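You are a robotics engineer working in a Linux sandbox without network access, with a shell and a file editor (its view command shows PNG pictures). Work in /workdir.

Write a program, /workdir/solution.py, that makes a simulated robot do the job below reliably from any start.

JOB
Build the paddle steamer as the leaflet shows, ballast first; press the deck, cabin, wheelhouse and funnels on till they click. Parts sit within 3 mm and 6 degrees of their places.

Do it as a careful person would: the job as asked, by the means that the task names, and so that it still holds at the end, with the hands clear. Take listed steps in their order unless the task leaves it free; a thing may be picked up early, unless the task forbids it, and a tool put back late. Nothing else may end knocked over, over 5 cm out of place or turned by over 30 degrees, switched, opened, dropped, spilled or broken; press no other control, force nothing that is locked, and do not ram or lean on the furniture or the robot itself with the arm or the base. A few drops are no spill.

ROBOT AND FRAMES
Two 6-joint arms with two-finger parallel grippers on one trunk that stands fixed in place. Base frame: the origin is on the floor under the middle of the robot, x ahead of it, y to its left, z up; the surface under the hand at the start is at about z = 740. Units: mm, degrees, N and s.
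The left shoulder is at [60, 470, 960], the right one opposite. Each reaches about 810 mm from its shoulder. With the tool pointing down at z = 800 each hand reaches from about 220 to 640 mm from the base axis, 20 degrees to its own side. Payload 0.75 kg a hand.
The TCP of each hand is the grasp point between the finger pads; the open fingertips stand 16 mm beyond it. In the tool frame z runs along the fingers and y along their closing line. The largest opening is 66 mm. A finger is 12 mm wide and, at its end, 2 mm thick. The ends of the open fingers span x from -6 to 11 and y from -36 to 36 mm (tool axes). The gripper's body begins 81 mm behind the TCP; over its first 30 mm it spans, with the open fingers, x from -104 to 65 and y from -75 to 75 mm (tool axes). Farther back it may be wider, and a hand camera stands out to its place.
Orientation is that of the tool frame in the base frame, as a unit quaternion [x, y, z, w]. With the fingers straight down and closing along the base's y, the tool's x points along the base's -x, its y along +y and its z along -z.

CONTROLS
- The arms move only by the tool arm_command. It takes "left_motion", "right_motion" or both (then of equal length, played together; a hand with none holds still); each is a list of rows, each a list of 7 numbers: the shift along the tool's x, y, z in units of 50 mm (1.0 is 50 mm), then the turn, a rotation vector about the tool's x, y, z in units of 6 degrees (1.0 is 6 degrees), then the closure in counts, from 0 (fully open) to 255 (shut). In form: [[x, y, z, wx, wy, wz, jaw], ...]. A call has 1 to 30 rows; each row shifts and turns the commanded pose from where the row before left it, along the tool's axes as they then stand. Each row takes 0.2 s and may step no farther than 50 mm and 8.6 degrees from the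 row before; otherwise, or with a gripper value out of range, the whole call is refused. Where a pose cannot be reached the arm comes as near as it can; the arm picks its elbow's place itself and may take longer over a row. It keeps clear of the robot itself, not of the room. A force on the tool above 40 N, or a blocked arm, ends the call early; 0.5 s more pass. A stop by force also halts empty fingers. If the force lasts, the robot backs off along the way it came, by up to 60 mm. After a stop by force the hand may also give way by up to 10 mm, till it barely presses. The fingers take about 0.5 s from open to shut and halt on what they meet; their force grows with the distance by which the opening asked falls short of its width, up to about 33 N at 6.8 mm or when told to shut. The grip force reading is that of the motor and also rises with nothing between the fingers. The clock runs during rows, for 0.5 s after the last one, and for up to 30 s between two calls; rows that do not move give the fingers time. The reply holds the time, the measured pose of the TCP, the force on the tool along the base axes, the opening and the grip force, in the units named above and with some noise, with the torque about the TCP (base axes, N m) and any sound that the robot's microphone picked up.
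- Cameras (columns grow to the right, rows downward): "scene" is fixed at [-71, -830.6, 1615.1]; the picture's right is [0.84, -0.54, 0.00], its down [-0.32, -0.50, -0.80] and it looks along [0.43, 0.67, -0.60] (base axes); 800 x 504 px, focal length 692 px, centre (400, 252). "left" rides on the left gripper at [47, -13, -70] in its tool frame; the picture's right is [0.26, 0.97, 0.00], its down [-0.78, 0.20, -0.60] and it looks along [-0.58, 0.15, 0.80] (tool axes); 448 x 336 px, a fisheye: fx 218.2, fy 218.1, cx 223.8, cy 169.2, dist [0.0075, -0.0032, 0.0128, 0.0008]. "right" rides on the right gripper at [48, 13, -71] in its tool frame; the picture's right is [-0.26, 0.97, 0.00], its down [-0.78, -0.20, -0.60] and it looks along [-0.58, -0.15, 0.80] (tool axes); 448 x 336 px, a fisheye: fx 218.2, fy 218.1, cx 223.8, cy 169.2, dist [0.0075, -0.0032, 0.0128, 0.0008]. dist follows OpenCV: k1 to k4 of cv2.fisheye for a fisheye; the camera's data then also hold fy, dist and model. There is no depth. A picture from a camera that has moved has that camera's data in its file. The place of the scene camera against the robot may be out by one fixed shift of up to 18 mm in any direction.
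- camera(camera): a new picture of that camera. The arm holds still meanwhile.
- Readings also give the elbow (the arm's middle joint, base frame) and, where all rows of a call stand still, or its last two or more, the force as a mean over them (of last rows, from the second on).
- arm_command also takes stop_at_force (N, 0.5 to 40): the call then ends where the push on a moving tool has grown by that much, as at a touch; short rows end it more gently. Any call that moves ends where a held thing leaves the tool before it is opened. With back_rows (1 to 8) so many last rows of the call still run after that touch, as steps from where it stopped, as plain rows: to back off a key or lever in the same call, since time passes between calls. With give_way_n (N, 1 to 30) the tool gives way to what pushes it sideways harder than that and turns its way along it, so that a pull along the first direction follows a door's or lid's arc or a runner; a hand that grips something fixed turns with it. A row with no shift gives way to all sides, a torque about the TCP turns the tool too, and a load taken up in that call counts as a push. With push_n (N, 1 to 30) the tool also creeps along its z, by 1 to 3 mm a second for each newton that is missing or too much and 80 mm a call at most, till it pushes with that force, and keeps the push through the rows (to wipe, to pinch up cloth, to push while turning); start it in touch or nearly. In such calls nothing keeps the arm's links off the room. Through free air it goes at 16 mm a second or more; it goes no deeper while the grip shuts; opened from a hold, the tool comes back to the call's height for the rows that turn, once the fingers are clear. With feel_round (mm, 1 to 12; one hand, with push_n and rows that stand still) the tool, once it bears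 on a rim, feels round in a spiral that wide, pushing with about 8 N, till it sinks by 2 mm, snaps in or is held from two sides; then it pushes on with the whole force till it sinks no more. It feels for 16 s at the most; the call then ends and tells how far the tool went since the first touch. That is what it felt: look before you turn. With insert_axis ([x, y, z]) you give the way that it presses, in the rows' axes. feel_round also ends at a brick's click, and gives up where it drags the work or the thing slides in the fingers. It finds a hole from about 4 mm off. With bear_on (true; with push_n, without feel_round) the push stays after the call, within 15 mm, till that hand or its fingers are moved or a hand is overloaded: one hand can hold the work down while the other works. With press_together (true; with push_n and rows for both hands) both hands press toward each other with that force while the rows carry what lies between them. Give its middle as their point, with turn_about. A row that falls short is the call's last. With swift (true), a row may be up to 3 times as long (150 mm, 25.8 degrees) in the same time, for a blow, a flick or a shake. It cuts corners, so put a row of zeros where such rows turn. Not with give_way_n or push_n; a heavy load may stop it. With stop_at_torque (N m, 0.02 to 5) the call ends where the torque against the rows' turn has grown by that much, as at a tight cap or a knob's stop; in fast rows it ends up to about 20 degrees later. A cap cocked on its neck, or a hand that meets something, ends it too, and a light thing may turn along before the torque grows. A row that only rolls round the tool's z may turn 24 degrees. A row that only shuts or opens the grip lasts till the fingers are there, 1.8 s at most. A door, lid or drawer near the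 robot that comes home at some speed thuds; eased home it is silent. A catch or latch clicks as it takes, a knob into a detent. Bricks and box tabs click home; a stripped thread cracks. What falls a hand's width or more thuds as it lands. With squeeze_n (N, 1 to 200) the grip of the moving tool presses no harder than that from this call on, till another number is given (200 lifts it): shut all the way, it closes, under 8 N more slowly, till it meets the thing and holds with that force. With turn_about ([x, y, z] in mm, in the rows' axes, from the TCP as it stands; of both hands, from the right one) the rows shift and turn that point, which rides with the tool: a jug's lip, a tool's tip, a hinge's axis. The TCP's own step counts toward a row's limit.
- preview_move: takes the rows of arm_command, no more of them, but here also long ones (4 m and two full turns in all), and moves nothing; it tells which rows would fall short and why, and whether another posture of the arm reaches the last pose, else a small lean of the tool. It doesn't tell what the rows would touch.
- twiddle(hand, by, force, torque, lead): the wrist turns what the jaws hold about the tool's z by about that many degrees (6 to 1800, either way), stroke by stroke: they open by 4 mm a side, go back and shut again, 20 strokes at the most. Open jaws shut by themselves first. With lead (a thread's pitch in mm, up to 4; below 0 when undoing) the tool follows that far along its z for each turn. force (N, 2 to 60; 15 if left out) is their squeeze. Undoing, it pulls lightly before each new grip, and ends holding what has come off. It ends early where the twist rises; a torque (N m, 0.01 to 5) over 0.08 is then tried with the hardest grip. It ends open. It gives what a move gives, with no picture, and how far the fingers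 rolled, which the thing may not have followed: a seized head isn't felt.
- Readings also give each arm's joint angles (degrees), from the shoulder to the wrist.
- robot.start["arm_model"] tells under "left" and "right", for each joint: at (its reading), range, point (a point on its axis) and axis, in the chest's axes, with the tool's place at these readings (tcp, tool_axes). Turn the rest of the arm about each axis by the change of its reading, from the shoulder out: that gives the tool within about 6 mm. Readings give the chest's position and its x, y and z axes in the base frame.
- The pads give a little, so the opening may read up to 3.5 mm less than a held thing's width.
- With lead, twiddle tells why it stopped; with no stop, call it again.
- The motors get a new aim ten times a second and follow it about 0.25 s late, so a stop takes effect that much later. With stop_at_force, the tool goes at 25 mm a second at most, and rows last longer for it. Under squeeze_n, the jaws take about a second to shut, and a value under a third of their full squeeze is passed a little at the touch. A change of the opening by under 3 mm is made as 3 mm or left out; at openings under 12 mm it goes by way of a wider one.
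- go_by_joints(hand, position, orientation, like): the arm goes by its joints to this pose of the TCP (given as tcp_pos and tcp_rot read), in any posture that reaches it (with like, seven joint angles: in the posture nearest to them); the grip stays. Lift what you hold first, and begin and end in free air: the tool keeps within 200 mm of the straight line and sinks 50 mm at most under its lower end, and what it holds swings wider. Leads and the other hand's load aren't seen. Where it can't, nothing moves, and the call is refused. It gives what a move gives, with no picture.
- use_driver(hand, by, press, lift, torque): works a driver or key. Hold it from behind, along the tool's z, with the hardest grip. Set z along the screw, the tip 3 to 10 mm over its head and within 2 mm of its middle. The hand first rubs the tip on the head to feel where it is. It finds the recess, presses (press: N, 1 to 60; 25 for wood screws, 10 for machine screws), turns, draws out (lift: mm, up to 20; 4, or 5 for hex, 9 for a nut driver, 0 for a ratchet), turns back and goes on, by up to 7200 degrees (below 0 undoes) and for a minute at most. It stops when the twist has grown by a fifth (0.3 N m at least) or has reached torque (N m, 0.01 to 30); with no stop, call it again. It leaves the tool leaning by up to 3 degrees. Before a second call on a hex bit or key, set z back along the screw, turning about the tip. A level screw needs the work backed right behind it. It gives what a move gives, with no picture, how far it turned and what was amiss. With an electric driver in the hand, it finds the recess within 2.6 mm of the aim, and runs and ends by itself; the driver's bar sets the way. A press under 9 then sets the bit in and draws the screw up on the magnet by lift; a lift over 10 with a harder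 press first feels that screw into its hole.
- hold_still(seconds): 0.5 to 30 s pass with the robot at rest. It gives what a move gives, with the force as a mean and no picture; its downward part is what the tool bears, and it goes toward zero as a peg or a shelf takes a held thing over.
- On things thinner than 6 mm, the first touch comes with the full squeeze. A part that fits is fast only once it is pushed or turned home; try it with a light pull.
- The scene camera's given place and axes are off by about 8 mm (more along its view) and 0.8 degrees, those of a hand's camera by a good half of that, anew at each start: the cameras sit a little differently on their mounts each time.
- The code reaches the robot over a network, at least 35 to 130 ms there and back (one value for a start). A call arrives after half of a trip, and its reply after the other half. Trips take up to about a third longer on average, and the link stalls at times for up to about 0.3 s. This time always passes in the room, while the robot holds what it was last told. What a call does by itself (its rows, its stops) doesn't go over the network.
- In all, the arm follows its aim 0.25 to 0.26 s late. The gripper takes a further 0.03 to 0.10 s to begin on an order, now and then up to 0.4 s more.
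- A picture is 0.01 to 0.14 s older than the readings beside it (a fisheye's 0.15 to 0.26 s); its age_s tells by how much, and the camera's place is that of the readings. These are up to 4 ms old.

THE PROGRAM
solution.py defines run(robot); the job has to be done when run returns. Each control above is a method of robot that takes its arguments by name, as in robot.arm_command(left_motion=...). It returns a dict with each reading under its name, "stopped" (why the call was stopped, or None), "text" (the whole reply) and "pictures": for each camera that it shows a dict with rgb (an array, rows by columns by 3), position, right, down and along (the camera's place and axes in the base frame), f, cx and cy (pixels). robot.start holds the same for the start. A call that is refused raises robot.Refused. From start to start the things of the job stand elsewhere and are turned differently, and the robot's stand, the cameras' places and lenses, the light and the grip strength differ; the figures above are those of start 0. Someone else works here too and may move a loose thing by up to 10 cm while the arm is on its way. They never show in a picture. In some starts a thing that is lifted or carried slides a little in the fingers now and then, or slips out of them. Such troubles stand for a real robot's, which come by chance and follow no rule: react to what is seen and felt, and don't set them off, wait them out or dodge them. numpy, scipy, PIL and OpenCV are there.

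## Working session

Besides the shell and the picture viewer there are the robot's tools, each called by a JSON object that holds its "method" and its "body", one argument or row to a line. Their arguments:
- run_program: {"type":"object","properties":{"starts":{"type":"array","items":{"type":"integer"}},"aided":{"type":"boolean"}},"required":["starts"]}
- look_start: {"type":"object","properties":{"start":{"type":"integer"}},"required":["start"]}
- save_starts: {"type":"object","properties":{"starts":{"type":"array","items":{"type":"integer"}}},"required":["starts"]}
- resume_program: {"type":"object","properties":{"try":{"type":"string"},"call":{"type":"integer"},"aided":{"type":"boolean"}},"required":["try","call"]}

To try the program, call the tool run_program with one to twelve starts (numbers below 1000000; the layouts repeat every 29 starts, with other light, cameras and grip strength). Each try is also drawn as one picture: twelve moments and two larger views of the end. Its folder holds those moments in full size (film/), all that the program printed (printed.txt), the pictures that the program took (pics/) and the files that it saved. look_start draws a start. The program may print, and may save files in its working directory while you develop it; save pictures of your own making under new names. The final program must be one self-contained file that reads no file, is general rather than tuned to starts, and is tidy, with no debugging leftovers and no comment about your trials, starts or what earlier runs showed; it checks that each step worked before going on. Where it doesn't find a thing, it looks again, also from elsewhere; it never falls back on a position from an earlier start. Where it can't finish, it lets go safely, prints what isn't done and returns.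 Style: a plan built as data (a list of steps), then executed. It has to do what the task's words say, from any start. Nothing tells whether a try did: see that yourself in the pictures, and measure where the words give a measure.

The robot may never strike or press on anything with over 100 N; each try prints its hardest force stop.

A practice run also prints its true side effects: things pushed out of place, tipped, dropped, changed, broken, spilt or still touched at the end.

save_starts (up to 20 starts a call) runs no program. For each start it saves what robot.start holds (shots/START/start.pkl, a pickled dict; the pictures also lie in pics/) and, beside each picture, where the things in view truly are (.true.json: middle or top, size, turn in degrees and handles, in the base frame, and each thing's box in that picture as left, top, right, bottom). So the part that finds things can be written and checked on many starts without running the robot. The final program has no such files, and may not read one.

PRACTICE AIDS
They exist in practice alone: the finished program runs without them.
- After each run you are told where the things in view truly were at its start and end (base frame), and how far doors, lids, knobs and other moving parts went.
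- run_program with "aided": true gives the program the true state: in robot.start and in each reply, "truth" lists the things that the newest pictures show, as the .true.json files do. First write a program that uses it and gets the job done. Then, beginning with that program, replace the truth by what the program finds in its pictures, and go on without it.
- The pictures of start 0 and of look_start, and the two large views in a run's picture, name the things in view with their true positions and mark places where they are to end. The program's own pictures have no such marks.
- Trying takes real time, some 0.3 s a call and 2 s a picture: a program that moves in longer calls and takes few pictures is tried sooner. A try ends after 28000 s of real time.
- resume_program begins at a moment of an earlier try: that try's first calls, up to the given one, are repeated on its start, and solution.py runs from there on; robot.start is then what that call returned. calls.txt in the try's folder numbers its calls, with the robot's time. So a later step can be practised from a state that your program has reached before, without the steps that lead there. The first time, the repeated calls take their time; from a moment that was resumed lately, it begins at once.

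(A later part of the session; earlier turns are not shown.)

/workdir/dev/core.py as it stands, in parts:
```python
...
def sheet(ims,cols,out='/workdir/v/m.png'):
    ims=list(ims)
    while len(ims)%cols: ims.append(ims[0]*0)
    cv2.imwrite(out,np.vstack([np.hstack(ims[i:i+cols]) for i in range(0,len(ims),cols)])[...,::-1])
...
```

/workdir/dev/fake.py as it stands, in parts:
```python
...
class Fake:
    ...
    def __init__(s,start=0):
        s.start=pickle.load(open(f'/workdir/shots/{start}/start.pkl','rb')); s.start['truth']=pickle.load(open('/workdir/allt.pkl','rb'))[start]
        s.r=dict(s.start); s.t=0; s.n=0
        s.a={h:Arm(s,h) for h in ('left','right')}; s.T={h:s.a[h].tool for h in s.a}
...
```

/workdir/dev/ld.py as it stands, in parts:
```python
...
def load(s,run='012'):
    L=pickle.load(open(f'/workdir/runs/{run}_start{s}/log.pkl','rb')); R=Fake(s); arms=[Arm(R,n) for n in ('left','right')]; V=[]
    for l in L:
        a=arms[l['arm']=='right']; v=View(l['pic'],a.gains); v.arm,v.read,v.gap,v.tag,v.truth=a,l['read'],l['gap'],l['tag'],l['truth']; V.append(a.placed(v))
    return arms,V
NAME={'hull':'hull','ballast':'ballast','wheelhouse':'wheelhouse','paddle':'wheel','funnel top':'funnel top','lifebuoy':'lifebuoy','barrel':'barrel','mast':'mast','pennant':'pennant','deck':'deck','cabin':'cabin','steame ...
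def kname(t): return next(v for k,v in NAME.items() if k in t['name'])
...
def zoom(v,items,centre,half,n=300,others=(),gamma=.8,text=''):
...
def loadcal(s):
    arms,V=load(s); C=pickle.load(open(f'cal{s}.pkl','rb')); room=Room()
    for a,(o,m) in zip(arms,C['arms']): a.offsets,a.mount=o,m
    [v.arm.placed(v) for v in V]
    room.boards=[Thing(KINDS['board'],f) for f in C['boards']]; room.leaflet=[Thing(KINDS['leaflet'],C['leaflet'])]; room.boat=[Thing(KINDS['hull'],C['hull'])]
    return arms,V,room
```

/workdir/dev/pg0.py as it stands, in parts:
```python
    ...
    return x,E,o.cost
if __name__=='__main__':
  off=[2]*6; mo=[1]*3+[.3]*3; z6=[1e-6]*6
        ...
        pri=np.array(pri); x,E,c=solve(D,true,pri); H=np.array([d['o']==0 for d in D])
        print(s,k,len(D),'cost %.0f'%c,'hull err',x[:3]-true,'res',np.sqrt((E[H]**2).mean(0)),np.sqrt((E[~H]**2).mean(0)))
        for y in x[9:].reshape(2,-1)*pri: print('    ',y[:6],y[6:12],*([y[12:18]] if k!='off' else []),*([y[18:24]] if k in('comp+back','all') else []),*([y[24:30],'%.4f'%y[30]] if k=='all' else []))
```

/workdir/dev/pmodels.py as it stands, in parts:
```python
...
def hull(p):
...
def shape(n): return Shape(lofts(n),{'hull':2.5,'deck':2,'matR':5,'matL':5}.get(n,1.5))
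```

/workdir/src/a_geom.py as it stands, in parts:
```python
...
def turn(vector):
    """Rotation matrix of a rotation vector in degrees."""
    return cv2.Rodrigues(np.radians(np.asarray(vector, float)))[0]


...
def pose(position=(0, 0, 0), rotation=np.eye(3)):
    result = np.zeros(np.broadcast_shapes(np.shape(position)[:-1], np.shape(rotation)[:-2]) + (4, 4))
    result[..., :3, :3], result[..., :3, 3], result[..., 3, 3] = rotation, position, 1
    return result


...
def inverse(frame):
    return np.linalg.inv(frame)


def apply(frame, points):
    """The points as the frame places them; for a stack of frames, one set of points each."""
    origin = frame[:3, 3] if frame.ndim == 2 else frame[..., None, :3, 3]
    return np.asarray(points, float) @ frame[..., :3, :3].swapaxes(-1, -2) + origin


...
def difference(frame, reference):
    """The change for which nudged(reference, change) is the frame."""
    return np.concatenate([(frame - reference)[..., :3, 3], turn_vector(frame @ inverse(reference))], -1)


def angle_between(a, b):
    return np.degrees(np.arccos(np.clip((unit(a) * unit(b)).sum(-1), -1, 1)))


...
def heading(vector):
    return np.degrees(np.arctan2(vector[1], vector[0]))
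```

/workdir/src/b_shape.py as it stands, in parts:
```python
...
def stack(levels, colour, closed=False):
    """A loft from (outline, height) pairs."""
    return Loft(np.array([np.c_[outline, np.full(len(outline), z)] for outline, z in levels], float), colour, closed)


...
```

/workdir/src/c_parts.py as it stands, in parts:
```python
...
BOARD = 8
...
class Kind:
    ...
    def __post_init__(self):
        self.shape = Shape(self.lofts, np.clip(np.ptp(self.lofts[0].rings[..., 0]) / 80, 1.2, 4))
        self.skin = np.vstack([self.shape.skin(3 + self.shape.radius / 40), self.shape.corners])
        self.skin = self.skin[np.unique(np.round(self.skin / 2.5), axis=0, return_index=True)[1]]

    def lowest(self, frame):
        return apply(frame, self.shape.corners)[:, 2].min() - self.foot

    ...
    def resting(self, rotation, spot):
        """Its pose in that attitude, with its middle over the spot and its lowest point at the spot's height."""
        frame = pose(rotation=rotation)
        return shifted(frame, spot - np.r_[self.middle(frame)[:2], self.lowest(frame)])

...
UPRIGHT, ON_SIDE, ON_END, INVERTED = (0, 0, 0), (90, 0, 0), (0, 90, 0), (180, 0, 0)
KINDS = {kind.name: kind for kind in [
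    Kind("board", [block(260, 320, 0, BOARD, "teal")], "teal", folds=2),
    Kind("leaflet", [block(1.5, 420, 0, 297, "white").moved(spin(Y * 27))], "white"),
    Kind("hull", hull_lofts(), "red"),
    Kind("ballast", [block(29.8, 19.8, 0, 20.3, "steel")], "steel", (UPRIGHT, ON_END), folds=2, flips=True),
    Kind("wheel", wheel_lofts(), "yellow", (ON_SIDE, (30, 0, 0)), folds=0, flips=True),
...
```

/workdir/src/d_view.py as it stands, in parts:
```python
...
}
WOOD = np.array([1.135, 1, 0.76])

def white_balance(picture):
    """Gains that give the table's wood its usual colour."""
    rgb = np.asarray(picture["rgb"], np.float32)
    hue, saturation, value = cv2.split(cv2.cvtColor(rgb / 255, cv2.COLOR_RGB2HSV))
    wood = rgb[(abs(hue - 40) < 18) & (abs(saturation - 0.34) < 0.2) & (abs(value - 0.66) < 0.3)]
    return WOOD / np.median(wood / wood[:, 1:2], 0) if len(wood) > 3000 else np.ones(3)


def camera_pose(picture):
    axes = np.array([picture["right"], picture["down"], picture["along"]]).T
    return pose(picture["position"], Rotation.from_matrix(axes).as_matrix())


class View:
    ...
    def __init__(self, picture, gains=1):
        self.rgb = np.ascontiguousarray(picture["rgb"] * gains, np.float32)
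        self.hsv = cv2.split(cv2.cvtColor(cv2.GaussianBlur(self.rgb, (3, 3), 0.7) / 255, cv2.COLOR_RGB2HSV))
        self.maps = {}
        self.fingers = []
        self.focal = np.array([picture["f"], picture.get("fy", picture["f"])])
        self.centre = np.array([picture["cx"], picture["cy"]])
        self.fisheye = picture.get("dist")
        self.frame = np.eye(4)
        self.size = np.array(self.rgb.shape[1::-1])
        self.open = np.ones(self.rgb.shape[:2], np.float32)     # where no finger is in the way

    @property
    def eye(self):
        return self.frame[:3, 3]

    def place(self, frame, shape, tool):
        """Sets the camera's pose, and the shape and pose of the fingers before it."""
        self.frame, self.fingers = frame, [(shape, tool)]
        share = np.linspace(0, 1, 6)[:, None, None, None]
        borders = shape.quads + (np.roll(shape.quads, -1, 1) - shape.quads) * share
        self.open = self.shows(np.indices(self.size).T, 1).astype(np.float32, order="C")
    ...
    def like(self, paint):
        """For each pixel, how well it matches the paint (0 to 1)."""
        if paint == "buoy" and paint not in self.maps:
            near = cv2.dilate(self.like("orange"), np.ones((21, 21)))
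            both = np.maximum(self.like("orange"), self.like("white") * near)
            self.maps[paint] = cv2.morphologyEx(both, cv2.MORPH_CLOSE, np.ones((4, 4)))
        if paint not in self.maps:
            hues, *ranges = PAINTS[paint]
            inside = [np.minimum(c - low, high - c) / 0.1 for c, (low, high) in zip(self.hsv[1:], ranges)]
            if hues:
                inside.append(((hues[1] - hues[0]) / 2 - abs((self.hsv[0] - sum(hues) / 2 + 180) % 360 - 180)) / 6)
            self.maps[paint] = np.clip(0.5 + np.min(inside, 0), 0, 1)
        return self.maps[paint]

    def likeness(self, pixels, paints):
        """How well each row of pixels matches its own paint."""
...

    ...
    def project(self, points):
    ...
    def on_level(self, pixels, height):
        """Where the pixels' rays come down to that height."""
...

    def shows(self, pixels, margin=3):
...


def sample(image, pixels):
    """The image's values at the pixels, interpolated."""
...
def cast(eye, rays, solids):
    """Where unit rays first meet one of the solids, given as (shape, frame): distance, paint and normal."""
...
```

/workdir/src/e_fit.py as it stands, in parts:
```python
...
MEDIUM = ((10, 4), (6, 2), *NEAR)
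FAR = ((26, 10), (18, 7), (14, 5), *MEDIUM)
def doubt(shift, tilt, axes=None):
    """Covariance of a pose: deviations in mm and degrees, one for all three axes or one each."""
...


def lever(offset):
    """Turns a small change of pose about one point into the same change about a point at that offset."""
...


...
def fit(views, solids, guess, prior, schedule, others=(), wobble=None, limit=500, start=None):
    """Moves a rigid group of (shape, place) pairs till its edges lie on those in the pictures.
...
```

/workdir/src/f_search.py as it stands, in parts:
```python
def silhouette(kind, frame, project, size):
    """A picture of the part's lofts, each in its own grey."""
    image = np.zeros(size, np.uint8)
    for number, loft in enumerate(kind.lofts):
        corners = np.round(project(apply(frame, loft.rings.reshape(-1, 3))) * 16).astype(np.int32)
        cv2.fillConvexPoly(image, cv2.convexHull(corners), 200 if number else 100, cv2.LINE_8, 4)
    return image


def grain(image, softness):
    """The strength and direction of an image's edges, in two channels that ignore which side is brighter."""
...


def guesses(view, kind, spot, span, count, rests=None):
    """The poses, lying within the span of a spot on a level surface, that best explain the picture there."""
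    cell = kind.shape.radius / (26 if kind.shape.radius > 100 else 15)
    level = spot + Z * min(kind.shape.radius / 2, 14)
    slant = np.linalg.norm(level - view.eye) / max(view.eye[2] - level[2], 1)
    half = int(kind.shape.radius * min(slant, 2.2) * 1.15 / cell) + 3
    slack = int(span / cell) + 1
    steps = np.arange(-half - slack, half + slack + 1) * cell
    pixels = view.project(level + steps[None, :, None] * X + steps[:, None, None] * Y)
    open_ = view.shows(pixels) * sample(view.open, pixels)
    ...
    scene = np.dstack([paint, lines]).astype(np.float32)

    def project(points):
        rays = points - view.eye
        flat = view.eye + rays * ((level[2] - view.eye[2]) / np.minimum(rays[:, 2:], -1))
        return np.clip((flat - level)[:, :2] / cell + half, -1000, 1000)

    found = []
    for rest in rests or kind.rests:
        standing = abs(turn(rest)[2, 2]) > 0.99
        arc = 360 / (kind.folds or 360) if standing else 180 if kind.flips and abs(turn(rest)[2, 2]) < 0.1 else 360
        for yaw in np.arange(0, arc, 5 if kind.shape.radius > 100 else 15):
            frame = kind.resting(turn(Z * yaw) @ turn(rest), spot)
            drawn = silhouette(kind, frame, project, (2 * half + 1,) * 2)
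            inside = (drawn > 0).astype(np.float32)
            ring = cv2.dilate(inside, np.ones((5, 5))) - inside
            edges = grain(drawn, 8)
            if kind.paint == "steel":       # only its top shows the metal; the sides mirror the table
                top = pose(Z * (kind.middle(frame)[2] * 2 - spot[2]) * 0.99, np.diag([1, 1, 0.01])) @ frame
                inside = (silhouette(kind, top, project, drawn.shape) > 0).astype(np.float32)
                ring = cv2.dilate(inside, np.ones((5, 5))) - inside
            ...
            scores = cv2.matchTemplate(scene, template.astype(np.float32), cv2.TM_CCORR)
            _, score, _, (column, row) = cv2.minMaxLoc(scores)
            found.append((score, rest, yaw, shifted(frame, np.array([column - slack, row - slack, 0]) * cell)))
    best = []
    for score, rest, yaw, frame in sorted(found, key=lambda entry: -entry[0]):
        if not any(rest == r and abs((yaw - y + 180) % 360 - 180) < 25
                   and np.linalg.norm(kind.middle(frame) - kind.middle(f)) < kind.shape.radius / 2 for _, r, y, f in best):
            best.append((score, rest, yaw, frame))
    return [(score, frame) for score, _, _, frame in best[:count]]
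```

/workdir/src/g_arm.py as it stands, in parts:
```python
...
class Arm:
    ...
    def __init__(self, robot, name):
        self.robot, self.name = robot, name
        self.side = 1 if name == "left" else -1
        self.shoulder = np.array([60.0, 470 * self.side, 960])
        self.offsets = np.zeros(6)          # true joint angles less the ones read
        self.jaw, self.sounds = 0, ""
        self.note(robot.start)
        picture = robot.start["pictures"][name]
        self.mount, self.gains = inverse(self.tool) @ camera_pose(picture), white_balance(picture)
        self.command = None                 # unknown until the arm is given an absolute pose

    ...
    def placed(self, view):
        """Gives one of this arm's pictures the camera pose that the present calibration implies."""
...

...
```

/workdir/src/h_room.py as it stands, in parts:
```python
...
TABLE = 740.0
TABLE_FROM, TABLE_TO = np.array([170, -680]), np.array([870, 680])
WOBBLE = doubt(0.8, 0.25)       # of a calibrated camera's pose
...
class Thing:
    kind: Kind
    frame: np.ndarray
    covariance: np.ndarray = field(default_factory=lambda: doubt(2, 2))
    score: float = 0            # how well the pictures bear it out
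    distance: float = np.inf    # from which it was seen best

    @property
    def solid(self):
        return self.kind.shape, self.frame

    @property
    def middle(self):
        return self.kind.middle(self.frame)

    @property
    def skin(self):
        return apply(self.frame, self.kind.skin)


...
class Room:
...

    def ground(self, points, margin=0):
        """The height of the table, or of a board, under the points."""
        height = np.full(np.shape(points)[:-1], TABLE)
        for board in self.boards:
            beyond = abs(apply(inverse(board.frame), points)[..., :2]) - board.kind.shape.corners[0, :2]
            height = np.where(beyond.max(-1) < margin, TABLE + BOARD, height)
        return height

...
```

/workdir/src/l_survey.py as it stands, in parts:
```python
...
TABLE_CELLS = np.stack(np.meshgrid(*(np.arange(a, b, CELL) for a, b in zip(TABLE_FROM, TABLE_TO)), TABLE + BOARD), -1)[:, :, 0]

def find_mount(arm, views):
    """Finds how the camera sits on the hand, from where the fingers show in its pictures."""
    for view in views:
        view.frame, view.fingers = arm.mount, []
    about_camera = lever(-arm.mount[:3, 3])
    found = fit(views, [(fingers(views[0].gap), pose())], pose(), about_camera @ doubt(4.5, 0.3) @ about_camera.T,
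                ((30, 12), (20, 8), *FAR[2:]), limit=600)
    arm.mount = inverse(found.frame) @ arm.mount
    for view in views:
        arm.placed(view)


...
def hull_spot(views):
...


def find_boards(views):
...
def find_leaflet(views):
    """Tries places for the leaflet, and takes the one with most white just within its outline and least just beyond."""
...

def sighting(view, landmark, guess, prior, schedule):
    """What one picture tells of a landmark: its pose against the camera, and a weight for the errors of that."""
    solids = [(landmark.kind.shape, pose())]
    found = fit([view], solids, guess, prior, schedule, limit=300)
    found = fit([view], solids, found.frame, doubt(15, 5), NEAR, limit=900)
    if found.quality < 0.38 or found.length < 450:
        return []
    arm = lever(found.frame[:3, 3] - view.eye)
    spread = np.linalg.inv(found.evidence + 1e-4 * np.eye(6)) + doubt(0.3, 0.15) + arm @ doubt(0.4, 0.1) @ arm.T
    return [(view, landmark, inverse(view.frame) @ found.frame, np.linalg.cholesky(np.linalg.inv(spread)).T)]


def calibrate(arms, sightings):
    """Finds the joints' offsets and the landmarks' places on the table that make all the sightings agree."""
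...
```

```bash
cd /workdir && python - <<'E'
p='src/d_view.py'; s=open(p).read()
a=s.index('WOOD = np.array'); b=s.index('def camera_pose')
s=s[:a]+'\n\n'+s[b:]
s=s.replace('''        self.rgb = np.ascontiguousarray(picture["rgb"] * gains, np.float32)
        self.hsv = cv2.split(cv2.cvtColor(cv2.GaussianBlur(self.rgb, (3, 3), 0.7) / 255, cv2.COLOR_RGB2HSV))
        self.maps = {}
        self.fingers = []
''','''        self.raw = picture["rgb"]
        self.develop(gains)
        self.fingers = []
''')
s=s.replace('''    @property
    def eye(self):''','''    def develop(self, gains):
        self.rgb = np.ascontiguousarray(self.raw * gains, np.float32)
        self.hsv = cv2.split(cv2.cvtColor(cv2.GaussianBlur(self.rgb, (3, 3), 0.7) / 255, cv2.COLOR_RGB2HSV))
        self.maps = {}

    @property
    def eye(self):''')
s=s.replace('''            self.maps[paint] = np.clip(0.5 + np.min(inside, 0), 0, 1)
''','''            self.maps[paint] = np.clip(0.5 + np.min(inside, 0), 0, 1)
''')
open(p,'w').write(s)
p='src/g_arm.py'; s=open(p).read()
s=s.replace('''        picture = robot.start["pictures"][name]
        self.mount, self.gains = inverse(self.tool) @ camera_pose(picture), white_balance(picture)
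''','''        self.mount = inverse(self.tool) @ camera_pose(robot.start["pictures"][name])
        self.gains = np.ones(3)             # the camera's white balance
''')
open(p,'w').write(s)

p='src/l_survey.py'; s=open(p).read()
s=s.replace('''

def find_mount''','''WOOD = np.array([1.15, 1, 0.74])


def balance_white(arm, views):
    """Sets the camera's gains so that the table's wood has its usual colour."""
    wood = []
    for view in views:
        pixels = view.project(TABLE_CELLS[10:-10, 10:-50])
        colours = sample(view.rgb, pixels[view.shows(pixels) & (sample(view.open, pixels) == 1)])
        hue, saturation, value = cv2.cvtColor(colours[None] / 255, cv2.COLOR_RGB2HSV)[0].T
        wood.append(colours[(abs(hue - 40) < 18) & (saturation > 0.12) & (value > 0.3)])
    wood = np.vstack(wood)
    arm.gains = arm.gains * WOOD / np.median(wood / wood[:, 1:2], 0)
    for view in views:
        view.develop(arm.gains)


def find_mount''',1)
s=s.replace('''def sighting(view, landmark, guess, prior, schedule):''','''def sighting(view, landmark, starts, prior, schedule):''')
s=s.replace('''    found = fit([view], solids, guess, prior, schedule, limit=300)
''','''    found = max((fit([view], solids, start, prior, schedule, limit=300) for start in starts), key=lambda f: f.quality)
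''')
open(p,'w').write(s)
E
cat > dev/s0.py <<'E'
from ld import *
for s in map(int,sys.argv[1:]):
    t=time.time(); arms,V=load(s); S=[]; hull=None
    for a in arms:
        mine=[v for v in V if v.arm is a]; M0=a.mount; balance_white(a,mine[4:]); find_mount(a,mine[4:]); [(a.placed(v),v.develop(a.gains)) for v in mine]
        for v in mine[:4]:
            g=[f for _,f in guesses(v,KINDS['hull'],hull_spot([v]),90,2)]; hull=hull or Thing(KINDS['hull'],g[0])
            S+=sighting(v,hull,g,doubt(15,5),FAR)
    calibrate(arms,S); [v.arm.placed(v) for v in V]
    T=[x for v in V for x in v.truth if 'hull' in x['name']][-1]
    def rep():
        E,P=calibrate.info; print(s,'  n',len(E),'rms',np.sqrt((E**2).mean()).round(2),'max',abs(E).max(1).round(1),'hull err',apply(hull.frame,[-24,0,0])[:2]-T['centre'][:2],round(heading(hull.frame[:3,0])-T['yaw'],1),round(time.time()-t,1)); return P
    rep(); B=find_boards(V); print('  boards',[difference(b.frame,pose())[[0,1,5]] for b in B])
    S=[x for v in V for b in B+[hull] for x in sighting(v,b,[b.frame],doubt(4,1.5),MEDIUM)]
    calibrate(arms,S); [v.arm.placed(v) for v in V]; print(rep())
    lf=find_leaflet(V)
    pickle.dump(dict(arms=[(a.offsets,a.mount,a.gains) for a in arms],boards=[b.frame for b in B],leaflet=lf.frame,hull=hull.frame,S=[(V.index(v),l.kind.name,(B+[hull]).index(l),r,w) for v,l,r,w in S]),open(f'cal{s}.pkl','wb'))
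E
sed -i 's/for a,(o,m) in zip(arms,C\[.arms.\]): a.offsets,a.mount=o,m/for a,(o,m,g) in zip(arms,C["arms"]): a.offsets,a.mount,a.gains=o,m,g/; s/\[v.arm.placed(v) for v in V\]/[(v.arm.placed(v),v.develop(v.arm.gains)) for v in V]/' dev/ld.py
cd dev; export OMP_NUM_THREADS=1 OPENBLAS_NUM_THREADS=1; (python s0.py 1 8 10 14 > a.txt &  python s0.py 2 16 19 23 > b.txt; wait); cat a.txt b.txt | cut -c1-190
```

```text
1   n 8 rms 0.69 max [0.8 1.8 1.8 1.8 0.8 0.5 0.6 2.1] hull err [6.21 2.3 ] -0.0 3.6
  boards [array([649.5 , 310.73,  93.12]), array([ 544.95, -382.8 ,   89.9 ])]
1   n 15 rms 0.88 max [0.7 2.  2.1 1.3 3.  2.9 1.3 0.9 1.  2.7 2.1 0.9 1.8 0.9 0.9] hull err [6.03 1.76] 0.1 6.0
[[ 0.66  0.03 -0.1  -0.23 -0.72  3.02 -0.2  -0.13 -0.07  0.09 -0.01  0.3   0.38]
 [-1.35 -0.03 -0.14  3.25 -0.71 -1.64 -0.02 -0.1  -0.19  0.06 -0.08 -0.06  2.45]]
8   n 8 rms 1.05 max [0.6 3.7 0.8 1.1 2.3 2.3 3.2 0.7] hull err [  4.6 -10. ] -0.5 3.5
  boards [array([640.  , 402.4 ,  76.64]), array([ 540.36, -294.84,   88.96])]
8   n 18 rms 1.6 max [0.8 4.  7.7 0.3 2.  0.9 1.8 0.8 1.5 3.1 3.2 8.5 1.8 1.6 1.6 2.5 1.  5.3] hull err [ 2.59 -9.61] -0.1 6.3
[[ 0.25 -0.25 -0.32 -3.02 -1.42  0.77  0.15 -0.12 -0.1   0.34  0.03 -0.11 -0.01]
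 [ 0.75  0.23  0.04 -5.04  0.84 -2.49 -0.08 -0.21 -0.26  0.24 -0.    0.08  1.98]]
10   n 8 rms 1.53 max [1.4 8.6 3.2 0.7 1.3 1.9 0.4 1.3] hull err [ 8.68 11.38] -1.6 3.2
  boards [array([646.05, 370.4 ,  88.67]), array([ 553.18, -273.02,   89.39])]
10   n 15 rms 1.3 max [4.5 4.7 5.9 3.4 1.3 0.7 1.3 2.  2.4 3.7 1.4 1.9 0.6 0.9 1. ] hull err [10.38  4.95] -0.3 5.6
[[ 0.03 -0.2   0.29  1.17 -2.53 -2.33  0.11 -0.4  -0.29 -0.    0.13 -0.04  2.58]
 [-0.98 -0.58  0.38  3.2  -2.98  3.41 -0.11 -0.05 -0.09  0.27 -0.27 -0.03  1.92]]
14   n 8 rms 0.98 max [2.1 2.9 1.  3.7 0.8 2.5 1.4 0.8] hull err [1.38 3.27] 1.2 3.3
  boards [array([623.5 , 379.66,  88.65]), array([ 544.72, -279.87,   90.81])]
14   n 16 rms 1.4 max [2.7 3.6 7.1 1.7 4.5 1.4 1.2 0.5 1.1 3.2 2.3 1.4 1.6 4.9 1.1 2.3] hull err [-0.47  3.94] 0.9 5.9
[[ 1.59 -0.37  0.   -2.5   2.68  1.87  0.11 -0.01 -0.02  0.21  0.06 -0.04 -0.84]
 [ 1.28  0.06 -0.2  -2.37 -0.92  0.88  0.07 -0.28 -0.25  0.1   0.05 -0.02  0.59]]
2   n 8 rms 0.5 max [0.4 0.9 0.5 1.  0.7 0.8 0.7 1.5] hull err [ 8.05 -0.6 ] 0.6 3.5
  boards [array([644.5 , 297.06,  78.54]), array([ 544.05, -391.07,   89.06])]
2   n 19 rms 0.57 max [0.4 0.8 0.6 1.1 1.1 0.9 0.5 0.7 1.3 1.2 0.8 0.9 0.9 0.9 1.  0.9 1.2 1.9 0.8] hull err [ 7.57 -1.47] 0.4 5.8
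[[ 0.75  0.23 -0.63 -1.73 -0.79  1.29  0.19 -0.11 -0.13  0.15  0.06 -0.14  1.34]
 [-0.63 -0.03 -0.1   1.09 -1.28 -3.04  0.   -0.05 -0.24  0.12  0.03 -0.01  2.53]]
16   n 8 rms 0.96 max [0.9 1.6 1.  2.9 0.8 1.2 4.3 0.6] hull err [ 1.31 -1.81] -1.5 3.4
  boards [array([633.79, 266.14,  87.35]), array([ 540.92, -387.06,   89.09])]
16   n 16 rms 1.11 max [2.2 1.8 0.8 4.5 1.9 1.2 1.3 1.5 4.3 1.2 0.7 3.4 3.3 0.4 1.9 0.6] hull err [0.76 1.04] -0.0 5.8
[[ 0.15 -0.13 -0.39  0.19  1.45  0.22  0.03 -0.08 -0.03  0.23  0.12  0.05 -0.65]
 [ 1.37  0.22  0.17 -3.39 -1.16  1.71 -0.03 -0.33 -0.21  0.03  0.04  0.08  3.89]]
19   n 8 rms 0.69 max [2.  2.3 1.1 0.5 0.4 1.1 0.8 0.7] hull err [5.8  3.78] 0.4 3.1
  boards [array([641.46, 384.32,  85.15]), array([ 549.22, -280.75,   90.73])]
19   n 14 rms 0.97 max [2.3 1.7 1.1 0.9 1.  3.8 0.4 0.7 1.3 1.3 1.5 0.4 4.9 3. ] hull err [5.36 3.23] -0.1 5.3
[[-0.38  0.21 -0.25  2.49 -0.6   1.13  0.07 -0.05 -0.12  0.3   0.06 -0.    1.03]
 [ 0.42  0.05 -0.06 -0.56 -2.32  1.32  0.   -0.15 -0.13  0.21  0.11  0.08  1.01]]
23   n 8 rms 1.05 max [1.  4.5 1.9 0.8 1.  1.8 2.7 0.6] hull err [ 5.36 -4.35] -0.6 3.2
  boards [array([647.2 , 407.99,  86.71]), array([ 541.86, -287.49,   89.68])]
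23   n 16 rms 1.13 max [1.1 4.5 1.7 0.9 1.6 3.1 0.7 2.  1.  1.8 1.9 1.1 1.7 2.1 1.2 4.4] hull err [ 6.02 -4.03] -0.9 5.7
[[-0.52  0.04 -0.33  0.47 -1.75  3.18  0.08 -0.21 -0.18  0.09  0.04 -0.03  0.7 ]
 [-0.17 -0.06 -0.21 -1.04  0.33  2.5  -0.02 -0.2  -0.29  0.16 -0.02  0.05  0.83]]
```

```bash
cd /workdir/dev; export OMP_NUM_THREADS=1 OPENBLAS_NUM_THREADS=1; python - <<'E'
from ld import *
for s in (8,10):
    arms,V,room=loadcal(s); C=pickle.load(open(f'cal{s}.pkl','rb')); LM=room.boards+room.boat
    for i,n,k,r,w in C['S']:
        v=V[i]; d=difference(v.frame@r,LM[k].frame); A=lever(v.eye-LM[k].frame[:3,3])@d
        sd=np.sqrt(np.diag(np.linalg.inv(w.T@w)))
        print(s,i,n,'d',d.round(1),'sd',sd.round(1),'chi %.1f'%np.linalg.norm(w@d),v.read.round())
E
```

```text
8 0 hull d [ 1.2  0.8  1.2  0.6  0.3 -0.1] sd [0.7 0.7 0.9 0.4 0.6 0.3] chi 2.6 [-40.  41.  66. -15.  53. -53.]
8 1 hull d [-1.5  2.1  0.9  2.2  1.4 -0.2] sd [0.7 0.6 0.6 0.4 0.4 0.2] chi 5.9 [ -42.   49.   56.   -6.   58. -160.]
8 2 board d [-1.6 -9.2  1.3  0.3 -0.2 -0.1] sd [1.1 2.2 1.4 0.3 0.4 0.5] chi 9.4 [-53.  44.  62.  19.  58.  39.]
8 2 hull d [-0.2 -1.3  0.4 -0.1  0.  -0.2] sd [0.7 0.7 0.7 0.3 0.4 0.3] chi 2.2 [-53.  44.  62.  19.  58.  39.]
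8 3 hull d [-1.9  0.  -0.8  0.2  1.3 -0.4] sd [0.6 0.7 0.8 0.4 0.5 0.2] chi 3.9 [-59.  43.  69.  38.  54. 102.]
8 4 hull d [-1.8 -1.1  2.5 -0.3 -0.7  0.2] sd [1.9 5.6 4.5 1.1 1.  1. ] chi 3.1 [-24.  46.  50.  -0.  84. 116.]
8 7 board d [ 0.6 -1.7  0.7 -0.  -0.7 -0.1] sd [0.7 0.8 0.9 0.5 0.3 0.2] chi 3.3 [-1. 24. 89.  0. 68. 79.]
8 7 hull d [-0.  -3.1  1.3 -0.  -0.8  0.2] sd [ 3.4 12.7  5.4  1.4  1.1  2.8] chi 2.0 [-1. 24. 89.  0. 68. 79.]
8 9 hull d [ 3.1 -2.8  0.9 -0.9 -1.3  0.3] sd [2.9 3.1 2.8 0.7 1.  1.4] chi 3.7 [-46.  10. 110.  -0.  60.  -6.]
8 10 hull d [-0.5  0.2 -0.9 -1.4 -0.2  0.2] sd [0.6 0.6 0.7 0.4 0.3 0.2] chi 4.4 [  50.   38.   75.  -11.   39. -108.]
8 11 hull d [ 1.3 -1.1 -1.4 -2.  -1.   0.1] sd [0.6 0.6 0.6 0.5 0.3 0.2] chi 6.0 [38. 54. 42. 20. 70. 34.]
8 12 board d [-0.9 -8.4 -1.4  0.5 -0.3  0.2] sd [1.3 1.4 1.1 0.3 0.5 0.6] chi 9.1 [ 55.  52.  46. -18.  66. 140.]
8 12 hull d [ 0.6 -1.2 -0.8  0.4  0.4 -0.2] sd [0.6 0.7 0.7 0.3 0.4 0.2] chi 3.7 [ 55.  52.  46. -18.  66. 140.]
8 13 hull d [ 0.3  0.9 -0.9 -0.5 -0.4  0.1] sd [0.6 0.7 0.7 0.4 0.3 0.2] chi 3.6 [ 40.  51.  45.  14.  68. -43.]
8 14 hull d [-0.1 -0.3 -0.5  0.9  0.5  0.1] sd [1.2 2.2 1.7 0.6 0.6 0.8] chi 2.4 [ 24.  44.  55.  -0.  82. -76.]
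8 15 board d [-2.4  1.1 -3.9 -0.2  0.4  0.1] sd [0.8 1.  0.8 0.6 0.4 0.2] chi 7.3 [  24.   31.   79.  -23.   38. -141.]
8 16 hull d [-2.7  0.1  1.3  0.3  0.3  0.2] sd [ 2.8 10.2  4.   1.3  0.9  2.1] chi 1.9 [  -4.   28.   81.    7.   48. -108.]
8 19 board d [ 5.6 -0.2 -1.8 -0.3 -0.  -0. ] sd [1.3 0.9 1.3 0.5 0.3 0.3] chi 6.1 [ 48.  12. 107.   0.  61.  67.]
10 0 hull d [ 0.6 -0.8 -1.1 -1.9 -0.1 -0. ] sd [0.7 0.6 0.6 0.4 0.4 0.2] chi 6.0 [-42.  49.  52.  -0.  79. -81.]
10 1 hull d [ 0.4  0.2 -2.2  1.5  0.   0. ] sd [0.6 0.6 0.5 0.3 0.3 0.2] chi 6.8 [-42.  50.  52.   0.  79.  38.]
10 2 hull d [-1.  -0.4 -2.  -2.8 -0.6 -0.2] sd [0.7 0.6 0.6 0.5 0.3 0.2] chi 7.8 [-42.  48.  54.  -0.  78. 138.]
10 3 hull d [ 0.5 -0.3 -1.9 -1.8 -0.   0.2] sd [0.7 0.7 0.8 0.6 0.6 0.2] chi 5.6 [-54.  28.  93.  33.  44. 161.]
10 4 hull d [-2.4 -2.3 -4.4 -0.2  0.4 -0.5] sd [1.5 2.1 2.5 0.8 0.7 0.6] chi 2.6 [-24.  45.  51.   0.  84. 116.]
10 5 board d [ 0.4  1.4 -3.  -0.  -0.1  0. ] sd [1.  0.8 0.6 0.5 0.4 0.2] chi 5.5 [ -5.  31.  84. -44.  37. -84.]
10 7 board d [-0.7 -1.7 -3.7  0.3 -0.1 -0.1] sd [0.8 0.9 1.2 0.5 0.4 0.3] chi 4.5 [-1. 24. 89. -0. 67. 79.]
10 9 hull d [ 3.4 -2.8 -6.   0.   0.1 -0.4] sd [3.6 2.2 4.  0.8 1.1 0.7] chi 3.8 [-47.  10. 110.  -0.  60. -26.]
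10 10 hull d [-1.6 -1.8 -2.1 -1.1  0.1  0. ] sd [0.8 0.7 0.8 0.4 0.6 0.4] chi 5.4 [ 59.  47.  58. -15.  48. -98.]
10 11 hull d [ 1.7 -1.  -0.9 -1.8 -0.6 -0.1] sd [0.7 0.7 0.7 0.5 0.5 0.2] chi 5.3 [51. 55. 40.  9. 62. 68.]
10 12 hull d [-0.4 -1.6 -1.8 -1.  -0.6 -0.1] sd [0.7 0.8 0.9 0.5 0.6 0.3] chi 4.3 [ 45.  47.  62.  29.  44. 129.]
10 13 hull d [ 1.6  1.9 -0.8 -0.4 -0.5 -0.1] sd [0.9 1.  1.3 0.6 0.8 0.4] chi 3.6 [53. 48. 46.  3. 66. -8.]
10 14 board d [ 0.4  1.2 -2.2  0.5 -0.2  0.3] sd [1.1 0.9 0.7 0.4 0.4 0.3] chi 4.2 [ 25.  42.  58.  -0.  80. -35.]
10 15 board d [-2.5 -0.4 -1.5  0.1  0.2  0.1] sd [0.8 0.8 0.6 0.5 0.3 0.2] chi 4.6 [  31.   40.   64.  -33.   56. -115.]
10 19 board d [ 3.  -0.6 -2.3 -0.4 -0.2 -0.3] sd [1.8 1.4 3.2 1.3 0.3 0.4] chi 2.8 [ 47.  13. 106.   0.  61.  87.]
```

```bash
cd /workdir && python - <<'E'
p='src/f_search.py'; s=open(p).read()
s=s.replace('''def guesses(view, kind, spot, span, count, rests=None):
    """The poses, lying within the span of a spot on a level surface, that best explain the picture there."""''','''def guesses(view, kind, spot, span, count, rests=(UPRIGHT,), lean=np.eye(3)):
    """The poses, lying within the span of a spot on a level surface, that best explain the picture there."""''')
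s=s.replace("for rest in rests or kind.rests:","for rest in rests:")
s=s.replace("frame = kind.resting(turn(Z * yaw) @ turn(rest), spot)","frame = kind.resting(lean @ turn(Z * yaw) @ turn(rest), spot)")
s=s.replace("return [(score, frame) for score, _, _, frame in best[:count]]","return [frame for *_, frame in best[:count]]")
s=s.replace("def silhouette(","# ---------------------------------------------------------------- finding things in pictures\n\n\ndef silhouette(",1)
open(p,'w').write(s)
p='dev/s0.py'; s=open(p).read()
s=s.replace("g=[f for _,f in guesses(v,KINDS['hull'],hull_spot([v]),90,2)]","g=guesses(v,KINDS['hull'],hull_spot([v]),90,2)")
open(p,'w').write(s)
p='src/c_parts.py'; s=open(p).read()
s=s.replace('''    def lowest(self''','''        self.bulk = ConvexHull(self.shape.corners).area / 4         # the mean area of its shadow

    def lowest(self''').replace("return_index=True)[1]]\n\n        self.bulk","return_index=True)[1]]\n        self.bulk")
open(p,'w').write(s)
E
cat > src/j_scan.py <<'E'
# ---------------------------------------------------------------- keeping track of the loose parts

SEARCH_ORDER = ("deck", "cabin", "wheelhouse", "wheel", "lifebuoy", "funnel", "barrel", "mast", "pennant", "funnel top", "ballast")
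STAND = 7           # a lifebuoy lies that much higher on its stand
GOOD, POOR = 1.15, 0.85     # scores


def cover(view, kind, frame, others):
    """How well the colours bear out a part at a pose (-1 to 1), and the share of it that the picture can show."""
    corners = view.project(apply(frame, kind.shape.corners))
    step = max(0.8, np.ptp(corners, axis=0).max() / 45)
    grid = np.stack(np.meshgrid(*(np.arange(a - 4 * step, b + 5 * step, step) for a, b in zip(corners.min(0), corners.max(0)))), -1)
    pixels = grid.reshape(-1, 2)
    rays = view.rays(pixels)
    depth, paints, normals = cast(view.eye, rays, [(kind.shape, frame)])
    other_depth, other_paints, _ = cast(view.eye, rays, others)
    clear, inside = view.shows(pixels) & (sample(view.open, pixels) > 0.5), np.isfinite(depth)
    shown = inside & clear & (depth < other_depth)
    ring = cv2.dilate(inside.reshape(grid.shape[:2]).astype(np.uint8), np.ones((9, 9))).ravel() & ~inside & clear
    ring = (ring > 0) & (other_paints != kind.paint)
    telling = shown & ((kind.paint != "steel") | (normals[:, 2] > 0.7))
    own = view.likeness(pixels[telling], paints[telling]).sum() / (telling.sum() + 1)
    spill = sample(view.like(kind.paint), pixels[ring]).sum() / (ring.sum() + 1) * (kind.paint != "tan")
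    return own - spill, shown.sum() / (inside.sum() + 1)


def about_middle(kind, frame, covariance):
    """The covariance of a part's pose, from that of a frame at its middle."""
    arm = lever(frame[:3, 3] - kind.middle(frame))
    return arm @ covariance @ arm.T


def weigh(room, views, kind, guess, covariance, schedule=MEDIUM, but=None):
    """Fits a part to the pictures, and scores it by its edges and its colours."""
    others = [thing.solid for thing in room.things if thing is not but]
    found = fit(views, [(kind.shape, pose())], guess, about_middle(kind, guess, covariance), schedule, others,
                WOBBLE if len(views) > 1 else None, 160 * max(1, kind.shape.radius / 30))
    covers, shares = np.array([cover(view, kind, found.frame, others) for view in views]).T
    thing = Thing(kind, found.frame, found.covariance, found.quality + covers @ shares / (shares.sum() + 1e-6))
    thing.blur = np.linalg.norm(thing.middle - views[-1].eye) / max(shares[-1], 0.01) ** 2
    thing.q = found.quality
    return thing


def patches(room, view, kind):
    """The patches of a kind's paint, of about its size, that nothing known explains: their middle pixels and radii."""
    mask = view.like(kind.paint) * view.open > 0.5
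    for thing in room.things:
        if thing.kind.paint != "tan" or kind.paint == "tan":
            drawn = silhouette(thing.kind, thing.frame, lambda points: view.project(points).clip(-999, 999), mask.shape)
            mask &= cv2.dilate(drawn, np.ones((5, 5))) == 0
    mask = cv2.morphologyEx(cv2.morphologyEx(mask.astype(np.uint8), cv2.MORPH_OPEN, np.ones((2, 2))), cv2.MORPH_CLOSE, np.ones((5, 5)))
    found = []
    for outline in cv2.findContours(mask, cv2.RETR_EXTERNAL, cv2.CHAIN_APPROX_SIMPLE)[0]:
        middle, radius = cv2.minEnclosingCircle(outline)
        spot = view.on_level(middle, TABLE + 15)
        scale = np.linalg.norm(spot - view.eye) / view.focal[0]
        share = cv2.contourArea(cv2.convexHull(outline)) * scale ** 2 / kind.bulk
        if (0.2 < share < 4 and scale < 1.7 and angle_between(view.eye - spot, Z) < 58
                and (spot[:2] > TABLE_FROM).all() and (spot[:2] < TABLE_TO).all()):
            found.append((np.array(middle), radius * scale))
    return found


def explain(room, views, kind, pixel, span):
    """The likeliest way for a part of that kind to lie where the last picture has that pixel."""
    view, half = views[-1], min(kind.shape.radius / 2, 14)
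    flat, propped, trials = doubt([6, 6, 0.8], [0.7, 0.7, 15]), doubt([6, 6, 3], [8, 8, 15]), []
    spot = view.on_level(pixel, TABLE + half + BOARD / 2)
    edge, outward = room.board_edge(spot)
    levels = [TABLE] * (edge > -15) + [TABLE + BOARD] * (edge < 15) + [TABLE + BOARD + STAND] * (kind.name == "lifebuoy")
    for level in levels:
        spot = view.on_level(pixel, level + half) - half * Z
        trials += [(guess, flat, 0) for guess in guesses(view, kind, spot, span, 2 + 2 * len(kind.rests), kind.rests)]
    if -10 < edge < kind.shape.radius + 5:
        spot = view.on_level(pixel, TABLE + half + 3) - (half + 3) * Z
        lean = turn(np.cross(Z, outward) * np.degrees(BOARD / 1.3 / kind.shape.radius))
        trials += [(guess, propped, 0.04) for guess in guesses(view, kind, spot, span, 2 * len(kind.rests), kind.rests, lean)]
    found = []
    for guess, covariance, penalty in trials:
        thing = weigh(room, views, kind, guess, covariance)
        thing.score -= penalty
        found.append(thing)
    return max(found, key=lambda thing: thing.score)


def scan(room, views, names=SEARCH_ORDER):
    """Brings the loose parts up to date with the last of the pictures, as far as it shows them no worse than before."""
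    view = views[-1]
    for kind in (KINDS[name] for name in names):
        for thing in [thing for thing in room.loose if thing.kind is kind]:
            share = cover(view, kind, thing.frame, [other.solid for other in room.things if other is not thing])[1]
            if np.linalg.norm(thing.middle - view.eye) / max(share, 0.01) ** 2 < max(thing.blur, 200):
                room.loose.remove(thing)
        for _ in range(2):
            before = len(room.loose)
            for pixel, radius in patches(room, view, kind):
                thing = explain(room, views, kind, pixel, max(8, radius * 0.7))
                twins = [other for other in room.loose if other.kind is kind and np.linalg.norm(other.middle - thing.middle) < 0.9 * kind.shape.radius]
                if thing.score > POOR and not twins:
                    room.loose.append(thing)
            if len(room.loose) == before:
                break
E
python - <<'E'
p='/workdir/src/h_room.py'; s=open(p).read()
s=s.replace("    distance: float = np.inf    # from which it was seen best","    blur: float = np.inf        # the distance from which it was seen, and more if it was partly hidden")
s=s.replace('''    def ground(self, points, margin=0):''','''    def board_edge(self, point):
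        """How far a point lies beyond the nearest board's edge, and the way out over that edge."""
        nearest = (np.inf, X)
        for board in self.boards:
            local = apply(inverse(board.frame), point)[:2]
            beyond = abs(local) - board.kind.shape.corners[0, :2]
            if beyond.max() < nearest[0]:
                nearest = (float(beyond.max()), board.frame[:3, beyond.argmax()] * np.sign(local[beyond.argmax()]))
        return nearest

    def ground(self, points, margin=0):''')
open(p,'w').write(s)
E
cat > dev/sc0.py <<'E'
from ld import *
ALL=pickle.load(open('/workdir/allt.pkl','rb'))
def report(room,V,s,ims):
    T={}
    for v in V:
        for t in v.truth: T[(kname(t),*t['centre'])]=t
    T=list(T.values()); P=[]
    for th in room.loose+room.boat:
        c=[t for t in T if kname(t)==th.kind.name]; t=min(c,key=lambda t:np.linalg.norm(t['centre']-th.middle)) if c else None
        P.append((th,t if t and np.linalg.norm(t['centre']-th.middle)<28 else None))
    A=np.array([th.middle[:2] for th,t in P if t]); B=np.array([t['centre'][:2] for th,t in P if t]); M=np.linalg.lstsq(np.c_[A,np.ones(len(A))],B,rcond=None)[0]
    out=[]
    for th,t in P:
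        tilt=angle_between(th.frame[:3,2],Z)
        if t:
            e=np.r_[np.r_[th.middle[:2],1]@M,th.middle[2]]-t['centre']; dt=min(abs(tilt-t['tilt']),abs(180-tilt-t['tilt']) if th.kind.flips else 999)
            dy=(heading(th.frame[:3,0])-t['yaw']+180/(th.kind.folds or 1))%(360/(th.kind.folds or 1))-180/(th.kind.folds or 1) if th.kind.folds and t['tilt']<40 else 0
            bad=abs(e).max()>3.5 and th.kind.name!='deck' or dt>6 or abs(dy)>8
            out.append(f"{th.kind.name[:6]} {th.score:.2f}/{getattr(th,'q',0):.2f}"+(f" BAD {e.round()} tilt {tilt:.0f}/{t['tilt']} dy {dy:.0f} b{th.blur:.0f}" if bad else ''))
        else: bad=th.kind.name!='funnel'; out.append(f"EXTRA {th.kind.name} {th.score:.2f}/{th.q:.2f} {th.middle.round()}")
        if bad and hasattr(th,'view'): ims.append(zoom(th.view,[th.solid],th.middle,th.kind.shape.radius*1.8,220,text=f'{s} {th.kind.name} {th.score:.2f}'))
    print(s,'; '.join(out),'MISSING',[(kname(t),t['centre']) for t in T if not any(t is u for _,u in P)])
if __name__=='__main__':
  ims=[]
  for s in map(int,sys.argv[2:]):
    arms,V,room=loadcal(s); t=time.time()
    for v in V:
        scan(room,[v])
        for th in room.loose:
            if not hasattr(th,'view'): th.view=v
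    report(room,V,s,ims); print('  time',round(time.time()-t))
  sheet(ims[:32],8,f'/workdir/v/{sys.argv[1]}.png')
E
cd dev; export OMP_NUM_THREADS=1 OPENBLAS_NUM_THREADS=1; (python sc0.py m 1 8  > a.txt 2>&1 &  python sc0.py n 2 16  > b.txt 2>&1; wait); cat a.txt b.txt
```

```text
1 EXTRA deck 1.00/0.01 [561. -78. 757.]; ballas 1.21/0.40; ballas 1.35/0.50; cabin 1.58/0.63; wheelh 1.34/0.46; EXTRA funnel 1.26/0.47 [556. 381. 758.]; EXTRA mast 0.98/0.46 [758. 579. 746.]; EXTRA ballast 1.00/0.35 [714. 608. 755.]; EXTRA ballast 0.97/0.30 [690. 584. 755.]; wheel 0.95/0.22 BAD [-3.  7.  9.] tilt 30/3 dy 0 b355; EXTRA ballast 0.97/0.34 [476. 640. 750.]; EXTRA funnel 1.00/0.31 [516. 372. 758.]; EXTRA deck 1.18/0.19 [ 662. -133.  757.]; EXTRA deck 1.05/0.15 [574. 117. 757.]; EXTRA deck 1.20/0.21 [663.   0. 757.]; EXTRA mast 0.99/0.33 [573.  -7. 746.]; EXTRA deck 1.01/0.01 [399. 134. 757.]; lifebu 1.41/0.68; EXTRA funnel 1.60/0.74 [ 678. -303.  758.]; pennan 1.19/0.51 BAD [ 0. -1. -0.] tilt 180/0 dy 3 b253; funnel 1.35/0.56 BAD [-0. -1. -0.] tilt 86/29 dy 0 b226; EXTRA deck 1.12/0.12 [ 752. -421.  765.]; funnel 1.17/0.58; lifebu 1.51/0.74; EXTRA mast 0.99/0.28 [ 664. -479.  754.]; funnel 1.39/0.52 BAD [-2.  1.  4.] tilt 90/0 dy 0 b281; EXTRA deck 1.13/0.16 [ 517. -555.  757.]; barrel 0.95/0.32; barrel 1.10/0.39; hull 0.00/0.00 MISSING [('mast', [610.0, -460.0, 796.0]), ('deck', [743.0, 308.0, 761.0])]
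  time 51
8 EXTRA deck 1.01/0.02 [453. 111. 757.]; EXTRA deck 1.16/0.17 [ 597. -108.  757.]; EXTRA mast 0.94/0.32 [440. -49. 746.]; EXTRA cabin 1.07/0.27 [733. 154. 766.]; ballas 1.26/0.41; ballas 1.26/0.37; EXTRA deck 1.05/0.23 [744. 296. 757.]; cabin 1.45/0.53; EXTRA mast 1.19/0.47 [734. 397. 754.]; EXTRA deck 1.03/0.06 [684. 565. 765.]; EXTRA deck 1.04/0.06 [431. 418. 757.]; wheelh 1.27/0.47; wheel 1.39/0.48 BAD [-1.  1.  0.] tilt 90/3 dy 0 b196; EXTRA cabin 1.15/0.32 [215. 665. 763.]; funnel 1.58/0.67; EXTRA deck 1.18/0.28 [ 457. -107.  757.]; EXTRA deck 1.02/0.06 [674.  59. 757.]; lifebu 1.37/0.64; EXTRA funnel 0.96/0.32 [ 658. -286.  771.]; funnel 1.19/0.47 BAD [-3. -1.  4.] tilt 90/0 dy 0 b214; funnel 1.14/0.38 BAD [ 0. -0.  4.] tilt 90/0 dy 0 b205; lifebu 1.34/0.62; EXTRA mast 1.12/0.35 [ 614. -320.  754.]; pennan 1.14/0.43 BAD [ 1. -1. -0.] tilt 180/0 dy 0 b208; barrel 1.09/0.37; barrel 1.11/0.40; hull 0.00/0.00 MISSING [('mast', [610.0, -360.0, 796.0]), ('deck', [726.0, 385.0, 761.0])]
  time 32
2 EXTRA deck 1.03/0.04 [484.  90. 757.]; EXTRA deck 1.06/0.07 [ 402. -137.  757.]; EXTRA deck 1.03/0.03 [414.   1. 757.]; EXTRA mast 0.85/0.30 [551.  62. 746.]; wheelh 1.39/0.54; ballas 1.37/0.48; ballas 1.38/0.49; wheel 1.42/0.52 BAD [-0.  1. -0.] tilt 90/3 dy 0 b262; cabin 1.21/0.47; EXTRA deck 1.12/0.12 [665. -41. 757.]; EXTRA deck 1.13/0.23 [629. 104. 757.]; EXTRA deck 1.15/0.20 [191. -86. 756.]; EXTRA mast 0.86/0.29 [552. -61. 746.]; funnel 1.17/0.39 BAD [1. 0. 4.] tilt 90/0 dy 0 b216; funnel 1.62/0.74; EXTRA deck 0.89/0.14 [ 669. -201.  762.]; EXTRA deck 1.24/0.25 [ 751. -425.  757.]; EXTRA cabin 0.95/0.16 [ 760. -291.  763.]; lifebu 1.17/0.54; lifebu 1.30/0.61; funnel 1.52/0.65; pennan 1.51/0.63 BAD [ 1.  1. -0.] tilt 180/0 dy -2 b275; funnel 1.24/0.48 BAD [-0. -2.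  4.] tilt 90/0 dy 0 b242; barrel 1.17/0.46; barrel 1.21/0.42; EXTRA deck 1.01/0.03 [ 574. -127.  757.]; hull 0.00/0.00 MISSING [('mast', [605.0, -469.0, 796.0]), ('deck', [734.0, 274.0, 761.0])]
  time 47
16 EXTRA mast 1.02/0.23 [427. -91. 746.]; EXTRA deck 1.05/0.07 [ 622. -156.  757.]; EXTRA deck 1.02/0.02 [ 374. -133.  757.]; cabin 1.49/0.57; ballas 1.36/0.49; wheelh 1.27/0.49; EXTRA deck 1.41/0.42 [734. 319. 765.]; wheel 1.36/0.52 BAD [-1.  0.  0.] tilt 90/3 dy 0 b401; ballas 1.34/0.46 BAD [-1.  1.  0.] tilt 0/90 dy 0 b346; EXTRA deck 1.05/0.06 [561.  17. 757.]; EXTRA deck 1.01/0.01 [344. -14. 757.]; EXTRA deck 1.06/0.12 [ 510. -205.  757.]; lifebu 1.31/0.61; EXTRA funnel 0.91/0.42 [ 631. -336.  758.]; funnel 1.17/0.55; funnel 1.29/0.51 BAD [ 1. -0. -1.] tilt 90/29 dy 0 b340; EXTRA mast 1.06/0.42 [ 497. -157.  746.]; lifebu 1.28/0.56; funnel 1.15/0.46 BAD [-2. -4.  4.] tilt 90/0 dy 0 b276; barrel 1.40/0.52; barrel 1.40/0.52; pennan 1.16/0.45; hull 0.00/0.00 MISSING [('mast', [610.0, -460.0, 796.0]), ('deck', [730.0, 262.0, 761.0])]
  time 31
```

```bash
cd /workdir/dev; export OMP_NUM_THREADS=1 OPENBLAS_NUM_THREADS=1; python - <<'E'
from ld import *
ims=[]
for s,idx in ((1,(4,5)),(8,(5,6)),(16,(5,6)),(19,(5,0))):
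    arms,V,room=loadcal(s)
    for i in idx:
        v=V[i]; tan=cv2.erode(((v.like('tan')*v.open)>.5).astype('u1'),np.ones((5,5)))
        g=np.linalg.norm(grain(np.log(v.hsv[2]+.1),.03),axis=2)*tan
        m=cv2.morphologyEx((g>.5).astype('u1'),cv2.MORPH_CLOSE,np.ones((21,21)))
        ims+=[v.rgb.clip(0,255).astype('u1'),(np.dstack([g,m*.4,tan*.3])*255).astype('u1')]
sheet(ims,4)
E
```

```text
(no output)
```

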